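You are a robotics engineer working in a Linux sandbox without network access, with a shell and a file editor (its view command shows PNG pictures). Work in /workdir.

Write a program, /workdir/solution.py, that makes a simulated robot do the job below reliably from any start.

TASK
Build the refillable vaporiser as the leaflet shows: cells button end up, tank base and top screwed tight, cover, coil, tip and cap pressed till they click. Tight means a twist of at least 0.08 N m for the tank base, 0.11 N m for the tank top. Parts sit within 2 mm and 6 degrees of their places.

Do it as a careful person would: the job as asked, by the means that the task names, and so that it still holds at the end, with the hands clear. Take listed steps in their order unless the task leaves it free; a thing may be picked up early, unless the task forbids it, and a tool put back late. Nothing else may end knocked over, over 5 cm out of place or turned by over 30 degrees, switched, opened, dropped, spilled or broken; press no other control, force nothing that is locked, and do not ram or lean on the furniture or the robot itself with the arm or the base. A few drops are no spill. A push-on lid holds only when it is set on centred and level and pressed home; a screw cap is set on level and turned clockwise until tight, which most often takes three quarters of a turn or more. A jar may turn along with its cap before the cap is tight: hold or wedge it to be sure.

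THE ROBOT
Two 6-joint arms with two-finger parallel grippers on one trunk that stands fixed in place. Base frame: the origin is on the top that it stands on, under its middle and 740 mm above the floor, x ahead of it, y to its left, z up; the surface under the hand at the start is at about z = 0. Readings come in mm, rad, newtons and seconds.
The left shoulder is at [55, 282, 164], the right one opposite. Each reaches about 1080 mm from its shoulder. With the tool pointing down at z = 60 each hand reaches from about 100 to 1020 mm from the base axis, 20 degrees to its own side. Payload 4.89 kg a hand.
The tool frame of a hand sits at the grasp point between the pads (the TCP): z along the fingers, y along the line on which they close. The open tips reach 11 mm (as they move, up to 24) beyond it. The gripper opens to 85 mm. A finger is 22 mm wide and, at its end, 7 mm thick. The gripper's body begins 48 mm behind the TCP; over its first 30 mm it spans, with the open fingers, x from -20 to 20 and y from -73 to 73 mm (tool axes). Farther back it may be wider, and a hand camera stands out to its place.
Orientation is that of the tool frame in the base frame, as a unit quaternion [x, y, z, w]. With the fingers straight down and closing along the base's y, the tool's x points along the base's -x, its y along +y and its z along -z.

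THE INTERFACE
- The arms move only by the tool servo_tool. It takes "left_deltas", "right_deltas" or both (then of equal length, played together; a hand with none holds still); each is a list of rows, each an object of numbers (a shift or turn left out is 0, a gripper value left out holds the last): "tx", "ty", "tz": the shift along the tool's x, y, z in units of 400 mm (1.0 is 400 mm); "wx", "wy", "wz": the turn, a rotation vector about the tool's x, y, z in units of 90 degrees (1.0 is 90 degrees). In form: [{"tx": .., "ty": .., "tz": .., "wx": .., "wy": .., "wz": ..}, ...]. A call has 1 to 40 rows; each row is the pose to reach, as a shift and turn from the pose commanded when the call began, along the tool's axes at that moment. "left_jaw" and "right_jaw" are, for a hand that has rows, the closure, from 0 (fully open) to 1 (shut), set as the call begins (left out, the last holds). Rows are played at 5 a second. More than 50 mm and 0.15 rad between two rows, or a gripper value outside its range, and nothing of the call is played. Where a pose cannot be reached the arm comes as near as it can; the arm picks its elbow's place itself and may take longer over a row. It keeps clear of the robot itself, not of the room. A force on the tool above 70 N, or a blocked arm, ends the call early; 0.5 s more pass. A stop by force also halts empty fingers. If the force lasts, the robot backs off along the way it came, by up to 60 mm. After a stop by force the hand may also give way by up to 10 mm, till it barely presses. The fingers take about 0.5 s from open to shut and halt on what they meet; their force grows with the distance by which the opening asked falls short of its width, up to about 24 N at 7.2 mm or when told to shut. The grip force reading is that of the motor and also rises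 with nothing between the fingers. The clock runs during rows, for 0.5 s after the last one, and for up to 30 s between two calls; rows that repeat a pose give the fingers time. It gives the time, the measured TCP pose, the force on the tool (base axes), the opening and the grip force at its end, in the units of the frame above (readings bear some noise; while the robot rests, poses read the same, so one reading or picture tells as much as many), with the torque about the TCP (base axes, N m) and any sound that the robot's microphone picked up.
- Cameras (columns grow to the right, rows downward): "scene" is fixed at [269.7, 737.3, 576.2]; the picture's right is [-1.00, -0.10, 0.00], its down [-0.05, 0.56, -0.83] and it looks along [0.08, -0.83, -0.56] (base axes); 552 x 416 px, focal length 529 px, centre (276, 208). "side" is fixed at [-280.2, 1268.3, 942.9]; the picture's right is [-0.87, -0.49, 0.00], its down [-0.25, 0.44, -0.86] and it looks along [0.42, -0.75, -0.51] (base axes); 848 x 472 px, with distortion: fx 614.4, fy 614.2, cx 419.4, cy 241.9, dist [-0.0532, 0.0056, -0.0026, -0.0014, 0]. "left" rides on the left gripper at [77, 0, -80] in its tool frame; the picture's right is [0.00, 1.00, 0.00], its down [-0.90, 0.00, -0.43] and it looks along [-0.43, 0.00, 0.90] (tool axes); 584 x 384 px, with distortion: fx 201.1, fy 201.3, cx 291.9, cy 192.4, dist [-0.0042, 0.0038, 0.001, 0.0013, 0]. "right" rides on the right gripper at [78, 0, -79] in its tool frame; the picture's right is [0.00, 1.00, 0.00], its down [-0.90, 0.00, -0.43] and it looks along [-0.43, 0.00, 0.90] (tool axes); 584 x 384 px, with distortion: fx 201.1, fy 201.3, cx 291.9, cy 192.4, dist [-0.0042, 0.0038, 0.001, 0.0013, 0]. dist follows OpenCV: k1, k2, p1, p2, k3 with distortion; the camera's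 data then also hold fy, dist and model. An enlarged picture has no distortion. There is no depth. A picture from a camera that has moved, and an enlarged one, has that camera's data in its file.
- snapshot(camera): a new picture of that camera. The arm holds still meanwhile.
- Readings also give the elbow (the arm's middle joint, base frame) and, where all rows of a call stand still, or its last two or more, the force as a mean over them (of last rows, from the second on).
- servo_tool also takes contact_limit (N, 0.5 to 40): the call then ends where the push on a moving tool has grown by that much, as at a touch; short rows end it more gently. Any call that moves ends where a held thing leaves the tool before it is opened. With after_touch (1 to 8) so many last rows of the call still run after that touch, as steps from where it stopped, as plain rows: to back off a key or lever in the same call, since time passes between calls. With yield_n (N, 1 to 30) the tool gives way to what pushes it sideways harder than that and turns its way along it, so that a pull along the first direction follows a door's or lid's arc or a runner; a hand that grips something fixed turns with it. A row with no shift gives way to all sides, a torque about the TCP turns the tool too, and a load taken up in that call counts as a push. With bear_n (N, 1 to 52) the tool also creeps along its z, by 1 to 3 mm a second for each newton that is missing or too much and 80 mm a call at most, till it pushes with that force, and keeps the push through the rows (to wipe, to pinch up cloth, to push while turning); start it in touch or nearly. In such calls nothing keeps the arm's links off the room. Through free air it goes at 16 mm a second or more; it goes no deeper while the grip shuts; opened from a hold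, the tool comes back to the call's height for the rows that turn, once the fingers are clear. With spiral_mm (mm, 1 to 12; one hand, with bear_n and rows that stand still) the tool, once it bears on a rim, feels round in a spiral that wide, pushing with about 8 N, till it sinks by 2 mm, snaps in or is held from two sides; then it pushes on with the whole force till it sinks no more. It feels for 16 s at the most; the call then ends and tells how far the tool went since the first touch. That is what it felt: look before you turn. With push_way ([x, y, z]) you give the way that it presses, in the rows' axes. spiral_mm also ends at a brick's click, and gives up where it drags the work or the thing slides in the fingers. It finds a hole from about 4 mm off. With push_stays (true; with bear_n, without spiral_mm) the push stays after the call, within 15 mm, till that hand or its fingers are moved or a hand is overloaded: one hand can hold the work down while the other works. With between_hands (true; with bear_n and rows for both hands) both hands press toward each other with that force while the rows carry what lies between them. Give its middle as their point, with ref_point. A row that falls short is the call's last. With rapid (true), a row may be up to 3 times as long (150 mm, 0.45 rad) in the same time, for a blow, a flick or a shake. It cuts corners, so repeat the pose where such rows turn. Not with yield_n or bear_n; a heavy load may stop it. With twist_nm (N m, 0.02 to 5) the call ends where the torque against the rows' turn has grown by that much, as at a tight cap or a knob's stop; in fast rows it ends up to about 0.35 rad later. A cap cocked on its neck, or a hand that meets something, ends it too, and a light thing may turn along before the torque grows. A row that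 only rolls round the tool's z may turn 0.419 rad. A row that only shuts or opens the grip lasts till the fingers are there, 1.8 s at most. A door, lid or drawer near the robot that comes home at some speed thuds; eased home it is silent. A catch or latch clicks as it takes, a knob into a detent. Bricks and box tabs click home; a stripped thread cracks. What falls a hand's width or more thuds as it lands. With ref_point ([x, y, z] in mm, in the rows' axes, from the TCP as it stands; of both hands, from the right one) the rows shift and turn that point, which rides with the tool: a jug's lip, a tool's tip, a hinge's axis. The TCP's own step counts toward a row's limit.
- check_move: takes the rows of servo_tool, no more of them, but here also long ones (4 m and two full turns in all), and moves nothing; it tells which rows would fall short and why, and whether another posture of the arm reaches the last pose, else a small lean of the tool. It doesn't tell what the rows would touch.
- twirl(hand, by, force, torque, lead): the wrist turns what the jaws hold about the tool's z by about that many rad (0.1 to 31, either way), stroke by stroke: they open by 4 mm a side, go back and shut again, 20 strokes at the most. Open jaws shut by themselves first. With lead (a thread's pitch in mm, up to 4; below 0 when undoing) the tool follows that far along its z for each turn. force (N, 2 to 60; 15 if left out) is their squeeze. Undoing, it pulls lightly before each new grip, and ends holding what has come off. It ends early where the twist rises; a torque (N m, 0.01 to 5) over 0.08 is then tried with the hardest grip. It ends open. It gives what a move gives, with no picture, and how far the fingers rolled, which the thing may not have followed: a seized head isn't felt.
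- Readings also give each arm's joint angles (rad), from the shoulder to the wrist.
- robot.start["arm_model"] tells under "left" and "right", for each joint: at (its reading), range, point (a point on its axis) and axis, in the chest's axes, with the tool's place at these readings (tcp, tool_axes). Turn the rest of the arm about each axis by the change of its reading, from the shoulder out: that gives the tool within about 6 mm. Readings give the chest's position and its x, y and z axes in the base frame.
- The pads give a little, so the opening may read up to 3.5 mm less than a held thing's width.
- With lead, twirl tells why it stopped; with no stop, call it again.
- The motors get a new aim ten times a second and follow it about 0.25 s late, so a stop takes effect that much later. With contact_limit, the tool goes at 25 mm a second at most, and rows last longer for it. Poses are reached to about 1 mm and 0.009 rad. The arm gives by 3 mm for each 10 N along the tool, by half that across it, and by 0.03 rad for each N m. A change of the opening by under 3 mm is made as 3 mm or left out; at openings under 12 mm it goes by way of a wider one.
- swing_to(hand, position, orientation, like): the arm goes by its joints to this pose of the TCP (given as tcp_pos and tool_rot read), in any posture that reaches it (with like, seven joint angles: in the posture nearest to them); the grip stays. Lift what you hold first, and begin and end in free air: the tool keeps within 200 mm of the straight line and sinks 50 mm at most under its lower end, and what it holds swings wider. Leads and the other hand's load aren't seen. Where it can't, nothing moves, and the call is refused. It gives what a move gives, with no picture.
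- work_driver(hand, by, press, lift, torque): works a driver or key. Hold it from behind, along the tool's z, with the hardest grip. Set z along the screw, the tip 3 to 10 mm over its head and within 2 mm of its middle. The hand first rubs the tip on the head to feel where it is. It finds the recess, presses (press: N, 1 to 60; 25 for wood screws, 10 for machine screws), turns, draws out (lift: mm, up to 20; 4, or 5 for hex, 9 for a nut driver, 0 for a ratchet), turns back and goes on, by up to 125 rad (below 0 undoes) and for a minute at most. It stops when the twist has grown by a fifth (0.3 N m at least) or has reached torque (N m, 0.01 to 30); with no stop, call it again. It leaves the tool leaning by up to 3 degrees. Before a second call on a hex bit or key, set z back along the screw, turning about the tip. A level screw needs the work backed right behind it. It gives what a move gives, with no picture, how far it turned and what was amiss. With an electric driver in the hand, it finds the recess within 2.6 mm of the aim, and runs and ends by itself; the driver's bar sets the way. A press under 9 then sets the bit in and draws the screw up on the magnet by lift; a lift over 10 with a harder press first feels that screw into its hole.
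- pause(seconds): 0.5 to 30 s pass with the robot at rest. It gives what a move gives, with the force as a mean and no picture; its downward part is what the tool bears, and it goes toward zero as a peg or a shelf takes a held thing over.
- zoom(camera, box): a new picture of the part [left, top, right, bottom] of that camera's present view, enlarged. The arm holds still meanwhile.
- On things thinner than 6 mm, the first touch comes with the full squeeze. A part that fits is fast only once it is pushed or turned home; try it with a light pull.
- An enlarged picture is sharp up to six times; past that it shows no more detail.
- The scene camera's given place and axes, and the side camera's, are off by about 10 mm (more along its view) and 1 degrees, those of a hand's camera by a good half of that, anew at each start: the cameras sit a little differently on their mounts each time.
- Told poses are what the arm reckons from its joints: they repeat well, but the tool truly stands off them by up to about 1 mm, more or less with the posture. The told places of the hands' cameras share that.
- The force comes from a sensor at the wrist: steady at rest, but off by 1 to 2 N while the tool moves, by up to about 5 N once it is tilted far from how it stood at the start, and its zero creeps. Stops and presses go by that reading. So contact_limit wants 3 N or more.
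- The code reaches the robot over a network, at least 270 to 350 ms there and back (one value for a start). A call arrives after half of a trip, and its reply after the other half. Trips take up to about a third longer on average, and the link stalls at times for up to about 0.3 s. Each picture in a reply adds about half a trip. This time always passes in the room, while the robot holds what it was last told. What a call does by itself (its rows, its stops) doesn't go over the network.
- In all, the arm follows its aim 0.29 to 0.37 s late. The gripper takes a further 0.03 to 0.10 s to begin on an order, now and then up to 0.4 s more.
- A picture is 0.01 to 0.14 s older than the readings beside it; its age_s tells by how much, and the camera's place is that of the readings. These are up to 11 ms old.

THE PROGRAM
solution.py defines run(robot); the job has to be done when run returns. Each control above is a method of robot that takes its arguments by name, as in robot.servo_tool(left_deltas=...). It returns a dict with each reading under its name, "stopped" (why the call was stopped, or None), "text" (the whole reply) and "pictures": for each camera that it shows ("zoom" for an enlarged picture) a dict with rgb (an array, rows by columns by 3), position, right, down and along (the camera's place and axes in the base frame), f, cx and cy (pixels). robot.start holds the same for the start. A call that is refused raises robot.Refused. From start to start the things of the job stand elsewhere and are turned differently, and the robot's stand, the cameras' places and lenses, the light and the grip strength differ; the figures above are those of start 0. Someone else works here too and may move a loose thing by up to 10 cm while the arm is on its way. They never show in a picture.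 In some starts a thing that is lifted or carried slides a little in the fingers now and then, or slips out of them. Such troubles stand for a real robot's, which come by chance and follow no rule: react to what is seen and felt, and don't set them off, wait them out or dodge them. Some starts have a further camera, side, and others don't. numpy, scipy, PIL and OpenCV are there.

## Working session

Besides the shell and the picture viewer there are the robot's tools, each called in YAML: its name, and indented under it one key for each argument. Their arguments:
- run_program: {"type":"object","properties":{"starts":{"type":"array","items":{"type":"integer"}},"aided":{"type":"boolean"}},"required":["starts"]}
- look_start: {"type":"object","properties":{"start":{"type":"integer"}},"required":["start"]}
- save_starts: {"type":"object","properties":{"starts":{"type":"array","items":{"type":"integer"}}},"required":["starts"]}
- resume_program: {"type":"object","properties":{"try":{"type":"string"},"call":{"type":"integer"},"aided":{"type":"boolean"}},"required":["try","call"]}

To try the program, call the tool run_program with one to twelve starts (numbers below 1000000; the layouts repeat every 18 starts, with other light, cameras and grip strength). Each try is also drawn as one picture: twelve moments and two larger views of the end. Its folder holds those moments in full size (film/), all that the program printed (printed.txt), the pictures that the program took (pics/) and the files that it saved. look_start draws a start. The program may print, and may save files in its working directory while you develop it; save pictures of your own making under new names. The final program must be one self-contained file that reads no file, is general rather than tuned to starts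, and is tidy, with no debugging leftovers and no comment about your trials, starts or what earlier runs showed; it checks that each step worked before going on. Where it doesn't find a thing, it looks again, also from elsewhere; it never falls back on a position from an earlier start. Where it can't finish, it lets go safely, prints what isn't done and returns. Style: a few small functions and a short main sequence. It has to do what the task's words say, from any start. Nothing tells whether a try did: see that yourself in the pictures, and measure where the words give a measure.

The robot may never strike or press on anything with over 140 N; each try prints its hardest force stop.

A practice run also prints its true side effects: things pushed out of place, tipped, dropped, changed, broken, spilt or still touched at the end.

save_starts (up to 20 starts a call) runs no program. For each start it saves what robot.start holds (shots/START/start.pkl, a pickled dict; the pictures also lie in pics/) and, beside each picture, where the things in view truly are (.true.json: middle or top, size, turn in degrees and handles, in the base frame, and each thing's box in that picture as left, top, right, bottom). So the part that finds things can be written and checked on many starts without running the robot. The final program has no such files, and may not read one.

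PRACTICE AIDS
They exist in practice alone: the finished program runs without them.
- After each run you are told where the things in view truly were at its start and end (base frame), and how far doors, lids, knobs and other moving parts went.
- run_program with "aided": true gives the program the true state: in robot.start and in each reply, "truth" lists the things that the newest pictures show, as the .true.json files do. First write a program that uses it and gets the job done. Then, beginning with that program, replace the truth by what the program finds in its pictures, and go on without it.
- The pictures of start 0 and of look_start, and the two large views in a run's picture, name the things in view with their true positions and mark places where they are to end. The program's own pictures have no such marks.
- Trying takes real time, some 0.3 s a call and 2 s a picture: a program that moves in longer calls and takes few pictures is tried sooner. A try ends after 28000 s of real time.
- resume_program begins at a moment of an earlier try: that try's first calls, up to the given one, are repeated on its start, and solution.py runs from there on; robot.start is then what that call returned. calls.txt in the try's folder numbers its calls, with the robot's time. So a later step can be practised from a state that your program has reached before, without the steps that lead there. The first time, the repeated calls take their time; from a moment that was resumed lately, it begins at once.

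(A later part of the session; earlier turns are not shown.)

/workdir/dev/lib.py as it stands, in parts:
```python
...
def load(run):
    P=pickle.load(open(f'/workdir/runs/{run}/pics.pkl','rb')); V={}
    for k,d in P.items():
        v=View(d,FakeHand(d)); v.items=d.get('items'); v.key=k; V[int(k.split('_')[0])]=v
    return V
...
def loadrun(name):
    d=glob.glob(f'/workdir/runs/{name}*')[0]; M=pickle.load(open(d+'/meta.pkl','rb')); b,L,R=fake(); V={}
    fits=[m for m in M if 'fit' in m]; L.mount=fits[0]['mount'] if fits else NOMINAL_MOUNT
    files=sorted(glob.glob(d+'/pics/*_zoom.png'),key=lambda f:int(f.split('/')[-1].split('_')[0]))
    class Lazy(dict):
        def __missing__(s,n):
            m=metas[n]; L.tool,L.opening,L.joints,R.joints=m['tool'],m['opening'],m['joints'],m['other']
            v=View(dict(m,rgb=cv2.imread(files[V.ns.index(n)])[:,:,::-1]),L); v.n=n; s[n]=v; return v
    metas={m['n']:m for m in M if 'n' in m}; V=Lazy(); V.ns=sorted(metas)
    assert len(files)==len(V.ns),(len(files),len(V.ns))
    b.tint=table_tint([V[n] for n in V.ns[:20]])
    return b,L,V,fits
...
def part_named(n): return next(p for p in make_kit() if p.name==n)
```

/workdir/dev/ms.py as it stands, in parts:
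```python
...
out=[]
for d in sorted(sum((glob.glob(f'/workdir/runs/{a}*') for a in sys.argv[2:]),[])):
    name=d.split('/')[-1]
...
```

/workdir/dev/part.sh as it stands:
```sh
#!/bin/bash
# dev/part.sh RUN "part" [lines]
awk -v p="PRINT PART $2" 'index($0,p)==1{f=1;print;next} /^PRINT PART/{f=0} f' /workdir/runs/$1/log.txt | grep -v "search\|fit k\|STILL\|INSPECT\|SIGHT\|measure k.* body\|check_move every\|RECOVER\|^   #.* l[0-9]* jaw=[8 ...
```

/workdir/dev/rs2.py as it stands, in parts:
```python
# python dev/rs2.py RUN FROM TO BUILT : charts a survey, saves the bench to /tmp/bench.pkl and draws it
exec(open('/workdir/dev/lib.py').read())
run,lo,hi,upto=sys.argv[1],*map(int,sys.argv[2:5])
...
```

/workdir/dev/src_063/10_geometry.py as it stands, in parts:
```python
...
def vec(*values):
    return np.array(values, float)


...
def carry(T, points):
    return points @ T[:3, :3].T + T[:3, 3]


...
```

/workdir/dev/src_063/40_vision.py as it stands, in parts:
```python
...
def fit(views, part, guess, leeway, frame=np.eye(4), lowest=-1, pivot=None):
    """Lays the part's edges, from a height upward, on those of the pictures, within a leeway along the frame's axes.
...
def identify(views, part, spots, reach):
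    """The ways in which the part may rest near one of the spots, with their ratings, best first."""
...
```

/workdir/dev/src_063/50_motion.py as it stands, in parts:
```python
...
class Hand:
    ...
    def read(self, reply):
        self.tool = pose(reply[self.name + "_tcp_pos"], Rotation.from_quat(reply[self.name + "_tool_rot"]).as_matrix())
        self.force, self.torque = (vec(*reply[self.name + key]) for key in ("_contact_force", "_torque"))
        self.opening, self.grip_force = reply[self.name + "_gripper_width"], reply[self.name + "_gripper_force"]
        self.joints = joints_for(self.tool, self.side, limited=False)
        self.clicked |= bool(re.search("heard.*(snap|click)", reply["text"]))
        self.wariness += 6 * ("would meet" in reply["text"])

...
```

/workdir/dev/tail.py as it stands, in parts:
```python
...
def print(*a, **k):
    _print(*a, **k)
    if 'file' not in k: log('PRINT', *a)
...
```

View /tmp/s.png

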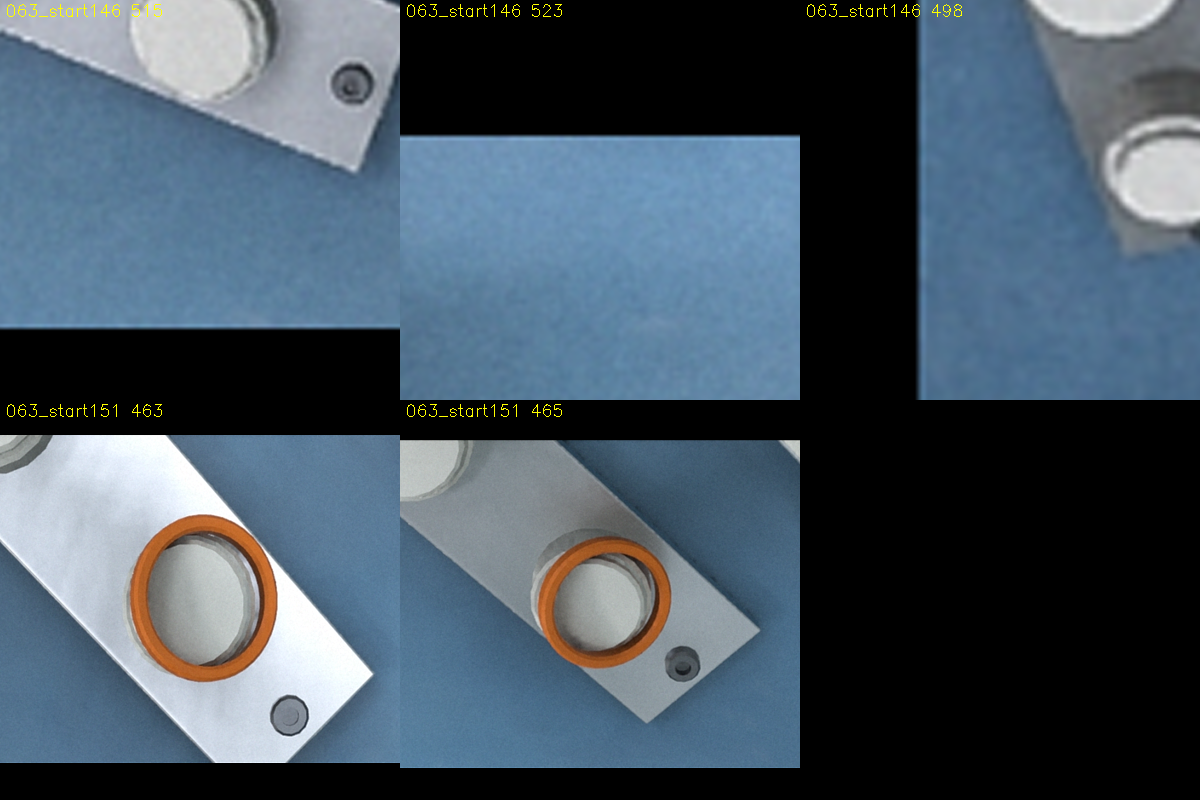

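```bash
cd /workdir; dev/part.sh 063_start160 "seal ring" 22; dev/part.sh 063_start153 "seal ring" 40 | grep -v "^ #"
```

```text
PRINT PART seal ring 575
 grasp building=True pitch -0>0 w 28.8 at [ 233.6 -231.2 37.3] yaw -90
 identify seal ring 0.39 [ 233.8 -230.7 14. ] yaw 0.0 z[0.0, 0.0, 1.0] (vs truth@581 [-0.2 0.3 -1.2] tilt 4 yaw -87.0)
 measure k[175, 176] seal ring 0:0.50 35:0.40 35:0.37 0:0.35 35:0.35 35:0.38 35:0.32 [ 234. -230.6 14. ] yaw 0.0 z[0.0, 0.0, 1.0] (vs truth@581 [ 0. 0.4 -1.2] tilt 4 yaw -87.0)
 grasp building=True pitch -0>0 w 28.8 at [ 234. -230.6 37.3] yaw -105
TAKE
 #583 t1207 l5 jaw=40.8 p 233.5 -230.5 57.1 F 0.2 0.5 0.9 w 40.4 0.0 
 #585 t1209 l5 contact=5 p 233.9 -230.3 37.4 F 0.1 0.2 0.9 w 40.4 0.0 
 #588 t1212 l2 jaw=27.3 p 234 -230.4 37.5 F 0.6 0.2 1.1 w 28.8 2.8 
 #589 t1214 l2 p 234 -230.3 46.8 F -0.7 0.3 0.6 w 28.8 3.2 
 #590 t1215 l3 p 233.9 -230.3 56.8 F -0.4 0.2 0.3 w 28.8 2.8 
LAY body seal ring
 #591 t1220 l17 p 200.6 100.4 156.5 F 0 0.1 0.9 w 28.8 2.9 
 slide 0.4
 #594 t1225 l12 p 200 100.9 125.7 F -0.7 0 0.6 w 28.8 2.8 
FASTEN body seal ring
 #595 t1226 l2 jaw=40.8 p 199.9 100.9 125.7 F -0.7 0 0.5 w 41.2 0.1 
TAMP body seal ring
 #596 t1228 l2 p 199.7 100.9 138.7 F -0.4 0.4 0.5 w 41.2 0.1 
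 #597 t1230 l2 jaw=17 p 199.7 100.9 138.6 F -0.3 0.4 0.6 w 17.2 0.1 
 #598 t1231 l2 p 199.7 100.9 138.6 F -0.3 0.4 0.5 w 17.2 0.0 
 #599 t1233 l10 contact=4 p 199.9 100.8 129.7 F -0.4 0.7 1.5 w 17.2 0.2 stopped in row 7
PRINT PART seal ring 496
 grasp None
 identify seal ring 0.15 [ 128.8 -168. 11.7] yaw -55.2 z[0.327, -0.471, 0.819] (vs truth@502 [-0.6 0.1 3.2] tilt 36 yaw -100.0)
 measure k[168, 169] seal ring 35:0.32 35:0.30 0:0.29 35:0.29 35:0.31 0:0.28 35:0.29 35:0.25 [ 129. -168.1 11.7] yaw -56.3 z[0.319, -0.477, 0.819] (vs truth@502 [-0.5 0.1 3.2] tilt 36 yaw -1
 grasp None
 push plan (([ 114.6, -146.6, 44. ]), ([ 0., 0., -1.]), ([-0.56, 0.83, 0. ]), ([ 27.8, -41.6, 0. ]))
PUSH seal ring
FIND_PARTS
 identify seal ring 0.44 [ 148.4 -193.8 0. ] yaw 0.0 z[0.0, 0.0, 1.0] (vs truth@545 [-1.6 0.2 -0.2] tilt 0 yaw -77.0)
 grasp building=True pitch -0>0 w 15.8 at [ 148.4 -193.8 23.3] yaw -60
 identify seal ring 0.35 [ 149.2 -193.2 0. ] yaw 0.0 z[0.0, 0.0, 1.0] (vs truth@555 [-0.8 0.8 -0.2] tilt 0 yaw -77.0)
 measure k[174, 175] seal ring 0:0.52 35:0.29 0:0.26 35:0.28 35:0.32 35:0.27 35:0.28 [ 149.3 -193.2 0. ] yaw 0.0 z[0.0, 0.0, 1.0] (vs truth@555 [-0.7 0.8 -0.2] tilt 0 yaw -77.0)
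 grasp building=True pitch -0>0 w 15.8 at [ 149.3 -193.2 23.3] yaw -45
TAKE
LAY body seal ring
 slide 0.0
FASTEN body seal ring
TAMP body seal ring
```

```bash
cd /workdir && awk '/^INSPECT seal ring/{f=1} f{print} /^LAY body seal/{if(f)exit}' runs/058_start108/log.txt | grep "^   #\|grasp" | cut -c1-150; grep -h "left the tool\|slipped out" -B3 runs/05[189]*/log.txt | grep "^   #.*left the tool\|slipped" | cut -c1-130 | head -30
```

```text
   #308 t604 l10 jaw=45 p 262.9 -152.3 145.9 F -0.3 0 0.5 Tz -0.01 w 44.9 0.0 
   #310 t608 l8 jaw=45 p 362.7 -125.7 119.8 F -1.1 -0.3 0.5 Tz -0.01 w 44.9 0.0 
   #312 check_move every row is in reach
  grasp building=True pitch -0>0 w 28.8 at [ 334.2 -131.1   37.3] yaw -165
   #313 t611 l5 jaw=40.8 p 333.9 -131.3 57.1 F -0.3 0.3 0.4 Tz 0.01 w 40.8 0.2 
   #315 t613 l5 contact=5 p 334.2 -131 37.3 F -0.6 0.3 1.7 Tz 0.0 w 40.8 0.1 
   #318 t616 l2 jaw=27.3 p 334.2 -131 37.4 F -0.6 0.1 0.8 Tz 0.02 w 28.6 4.2 
   #319 t618 l3  p 334.3 -131.3 57.3 F -0.1 -0.1 -0.5 Tz -0.02 w 28.6 3.9 
   #576 t1184 l2 jaw=17.5 p 354.2 -18.5 27.8 F -1.3 0.5 0.4 Tz -0.01 w 18.3 0.8 stopped in row 2 the held thing left the tool
   #345 t690 l13  p 282.5 -104.2 201.3 F 0.7 -0.7 0.2 Tz 0.0 w 27.3 0.0 stopped in row 5 the held thing left the tool
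   #401 t803 l17  p 321 -203.5 190.3 F 0.4 -0.7 -0.7 Tz 0.01 w 14.0 0.1 heard: thud | stopped in row 6 the held thing left the too
   #476 t951 l2  p 226.2 77.6 129.2 F 0.1 -0.4 2 Tz 0.01 w 17.5 0.5 stopped in row 2 the held thing left the tool
PRINT Setback: the dust cap has slipped out
   #638 t1306 l2 jaw=17.5 p 273.1 -237.1 27 F -0.5 -0.4 0.7 Tz 0.01 w 18.5 1.5 stopped in row 2 the held thing left the tool
   #267 t545 l33  p 368.9 -233.4 458.2 F -0.6 0.5 -0.4 Tz -0.06 w 22.4 0.1 heard: thud | stopped in row 13 the held thing left the
   #447 t868 l2 jaw=27.3 p 283.4 -230.6 37.5 F -0.3 0.7 0.2 Tz 0.01 w 28.4 10.3 stopped in row 2 the held thing left the tool
   #626 t1238 l28  p 253.5 -20.1 96.2 F -1.2 1.4 0.7 Tz -0.11 w 6.0 0.0 heard: thud | stopped in row 25 the held thing left the to
   #476 t1017 l17  p 166.4 -193.5 111.2 F 0.7 -0.3 -1.3 Tz 0.02 w 12.4 0.1 stopped in row 3 the held thing left the tool
   #462 t952 l4  p 219.5 -19.2 60.9 F 1.1 -0.7 0 Tz -0.02 w 18.7 0.0 stopped in row 4 the held thing left the tool
PRINT Setback: the tank top has slipped out
   #618 t1314 l4  p 310.6 -88.2 52.9 F 0.7 -1.8 0.4 Tz -0.04 w 10.8 0.0 stopped in row 4 the held thing left the tool
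PRINT Setback: the drip tip has slipped out
PRINT Setback: the seal ring has slipped out
PRINT Setback: the seal ring has slipped out
   #523 t1262 l2  p 401.2 193.8 125.8 F 0.3 0.4 0 Tz -0.04 w 17.3 0.1 stopped in row 2 the held thing left the tool
   #137 t268 l4  p 189.8 35.9 51.7 F -0.6 -1.1 -0.6 Tz -0.02 w 22.7 0.0 stopped in row 4 the held thing left the tool
PRINT Setback: the cover has slipped out
   #481 t943 l18  p 206.1 62.9 196.2 F 1.1 1.3 0.3 Tz 0.0 w 22.0 0.0 stopped in row 5 the held thing left the tool
   #256 t557 l21  p 239.7 -126.3 173.4 F 0.6 -0.4 -0.1 Tz -0.02 w 22.0 0.1 stopped in row 5 the held thing left the tool
```

```bash
cd /workdir && cat > dev/rings.py <<'E'
exec(open('/workdir/dev/lib.py').read())
def fits_of(views,part,point):
    out=[]
    for T,rating in identify(views,part,[point],13)[:8]:
        if rating>.05:
            F=T
            for _ in range(2): F,borne=fit(views,part,F,vec(3,3,4,.2,.2,0))
            out.append((borne,rating,T,F))
    return sorted(out,key=lambda r:-r[0])
for d in sorted(sum((glob.glob(f'/workdir/runs/{a}*') for a in sys.argv[1:]),[])):
    name=d.split('/')[-1]; M=[m for m in pickle.load(open(d+'/meta.pkl','rb')) if m.get('identify')=='measure' and 'ring' in m['part']]
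    b=None; last=None
    for m in M:
        if not m['truth']: continue
        t=m['truth'][-1][1]; key=(m['part'],tuple(t['centre']))
        if key==last or m['truth'][-1][0]<m['views'][0]-300 or (t['tilt']<2 and t['centre'][2]>15 and m['views'][0]%3): continue
        last=key
        if b is None: b,L,V,fits=loadrun(name)
        part=part_named(m['part']); part.upset=True; r=fits_of([V[n] for n in m['views']],part,m['spots'][0])
        tl=lambda T: np.degrees(np.arccos(np.clip(T[2,2],-1,1)))
        print(name[:3],name[9:],m['views'][0],m['part'][:4],'true',t['tilt'],t['centre'][2],'|',' | '.join(f"b{x:.2f} r{g:.2f} {tl(T):.0f}>{tl(F):.0f} d{(carry(F,part.middle)-t['centre']).round(1)}" for x,g,T,F in r[:2]).replace('  ',' '),flush=True)
E
export OMP_NUM_THREADS=1; (python dev/rings.py 063_start14 059_start122 > /tmp/a.txt 2>&1 & python dev/rings.py 063_start15 063_start16 060_start12 > /tmp/b.txt 2>&1; wait); cat /tmp/a.txt /tmp/b.txt
```

```text
059 122 303 air  true 171 6.0 | b0.66 r0.38 0>6 d[ 0.2 0.2 -2.6] | b0.33 r0.12 35>35 d[-0.3 -0.8 8.8]
059 122 551 seal true 37 14.0 | b0.48 r0.26 35>37 d[ 0.5 -1.3 -0.9] | b0.35 r0.17 35>36 d[ 1.3 -0.9 -1.7]
063 146 478 seal true 37 14.0 | b0.55 r0.27 35>32 d[ 0.7 0.6 -0.9] | b0.47 r0.22 35>34 d[ 1.1 1. -0.9]
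063 147 125 air  true 2 17.0 | b0.64 r0.34 0>2 d[-0.5 -1.3 -1.5] | b0.43 r0.17 35>34 d[-0.6 -1.3 -1.6]
063 147 461 air  true 34 15.0 | b0.66 r0.25 35>35 d[-0.7 -1.4 -1.5] | b0.31 r0.14 35>33 d[-0.7 -1.8 0.3]
063 147 514 air  true 31 15.0 | b0.71 r0.23 35>31 d[-0.3 -0.9 -2.9] | b0.35 r0.20 0>2 d[ 0.  -0.7 -10.4]
063 147 567 air  true 29 14.0 | b0.70 r0.23 35>29 d[-0.3 -0.5 -1.5] | b0.34 r0.16 35>33 d[-1.4 -0.6 0.7]
063 147 765 air  true 27 14.0 | b0.64 r0.24 35>28 d[-0.8 -1.4 -1.7] | b0.35 r0.21 0>5 d[-1.2 -1.3 -8.5]
063 147 859 seal true 149 13.0 | b0.39 r0.19 35>36 d[-0.4 -0.1 -1.2] | b0.30 r0.14 35>36 d[-1.1 -0.6 -0.4]
063 147 906 seal true 150 9.0 | b0.39 r0.20 0>1 d[-1.4 -0.9 -5.7] | b0.36 r0.17 35>34 d[-0.8 -0.2 3. ]
063 149 192 air  true 0 17.0 | b0.84 r0.44 0>1 d[ 0.1 -0.3 -0.5] | b0.54 r0.23 35>33 d[ 0.3 0.1 -1.2]
063 149 530 air  true 0 3.0 | b0.80 r0.35 0>2 d[-0.1 -0.3 -1.4] | b0.33 r0.08 35>28 d[0.4 0.4 8.5]
063 149 623 seal true 0 2.0 | b0.64 r0.43 0>1 d[-0.4 -0.4 -0.9] | b0.36 r0.13 0>2 d[-0.4 -0.4 10.7]
060 126 441 air  true 0 3.0 | b0.77 r0.36 0>1 d[ 0.1 -0.3 0. ] | b0.37 r0.09 35>33 d[-1. -0.8 9. ]
060 126 499 air  true 180 3.0 | b0.80 r0.33 0>0 d[ 0.6 0.6 -0.8] | b0.35 r0.08 35>33 d[ 0.5 -0.5 8.9]
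060 126 651 seal true 0 16.0 | b0.58 r0.39 0>1 d[ 0.1 -0.1 0.1] | b0.44 r0.19 35>34 d[-0.2 0.5 -2.9]
060 127 431 air  true 0 3.0 | b0.75 r0.21 0>0 d[-0.9 -0.7 -2. ] | b0.27 r0.05 35>35 d[-1.3 -1.5 10.6]
060 127 567 seal true 0 16.0 | b0.44 r0.38 0>8 d[ 0.1 -0.5 -0.9] | b0.41 r0.19 35>34 d[ 0.1 -0.1 -2.9]
063 151 93 seal true 0 16.0 | b0.59 r0.41 0>2 d[-0.3 -0. -0.5] | b0.44 r0.18 35>32 d[ 0.2 -0.2 -3.5]
063 153 141 seal true 0 16.0 | b0.55 r0.40 0>1 d[-0.7 0.5 -0.1] | b0.41 r0.17 35>31 d[-0.8 0.5 -2.9]
063 153 416 air  true 0 3.0 | b0.61 r0.35 0>1 d[-0.8 -0.  0.6] | b0.36 r0.08 35>32 d[-1. -1.1 9.2]
063 153 500 seal true 36 10.0 | b0.38 r0.15 35>37 d[-0.4 0.2 1.5] | b0.32 r0.06 35>35 d[-0.4 0.8 3. ]
063 153 553 seal true 0 2.0 | b0.54 r0.35 0>7 d[-0.6 0.8 -0.3] | b0.32 r0.10 35>31 d[-0.9 2.4 9.4]
063 154 78 air  true 0 17.0 | b0.86 r0.46 0>1 d[-0.6 -0.1 -0.9] | b0.45 r0.22 35>35 d[-0.2 -0. -1.7]
063 154 474 air  true 0 3.0 | b0.64 r0.37 0>2 d[-0.6 0.2 -1. ] | b0.34 r0.11 35>33 d[-0.5 1.5 9.4]
063 154 575 seal true 137 11.0 | b0.58 r0.48 0>2 d[69.1 97.8 -9. ] | b0.32 r0.12 35>34 d[68.5 96.8 0.1]
063 156 138 air  true 0 17.0 | b0.90 r0.49 0>0 d[ 0.3 -0.4 -0.5] | b0.49 r0.22 35>33 d[ 0.8 -0.4 -1.8]
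063 156 519 air  true 35 15.0 | b0.82 r0.33 35>35 d[ 0.2 -0.3 -1. ] | b0.40 r0.20 35>33 d[ 0.4 -1.  0.2]
063 156 618 air  true 9 6.0 | b0.65 r0.39 0>3 d[-1. -0. -3.] | b0.39 r0.12 35>31 d[-0.6 0.7 7.6]
063 156 721 seal true 0 2.0 | b0.50 r0.30 0>2 d[ 0.4 -0.1 0.3] | b0.39 r0.14 35>40 d[ 3.6 -0.1 10.3]
063 156 741 seal true 0 2.0 | b0.63 r0.42 0>1 d[ 0.7 -0.6 -0.3] | b0.31 r0.11 35>34 d[ 1. -1. 10.3]
063 160 579 seal true 4 17.0 | b0.54 r0.39 0>5 d[ 0.  0.4 -0.8] | b0.42 r0.21 35>34 d[-0.7 -0.7 -4.1]
```

```bash
cd /workdir; wc -l src/*.py
```

```text
   89 src/10_geometry.py
  251 src/20_parts.py
   88 src/30_arm.py
  275 src/40_vision.py
   91 src/45_chart.py
  240 src/50_motion.py
  270 src/60_planning.py
  159 src/70_looking.py
  265 src/80_skills.py
  106 src/90_main.py
 1834 total
```

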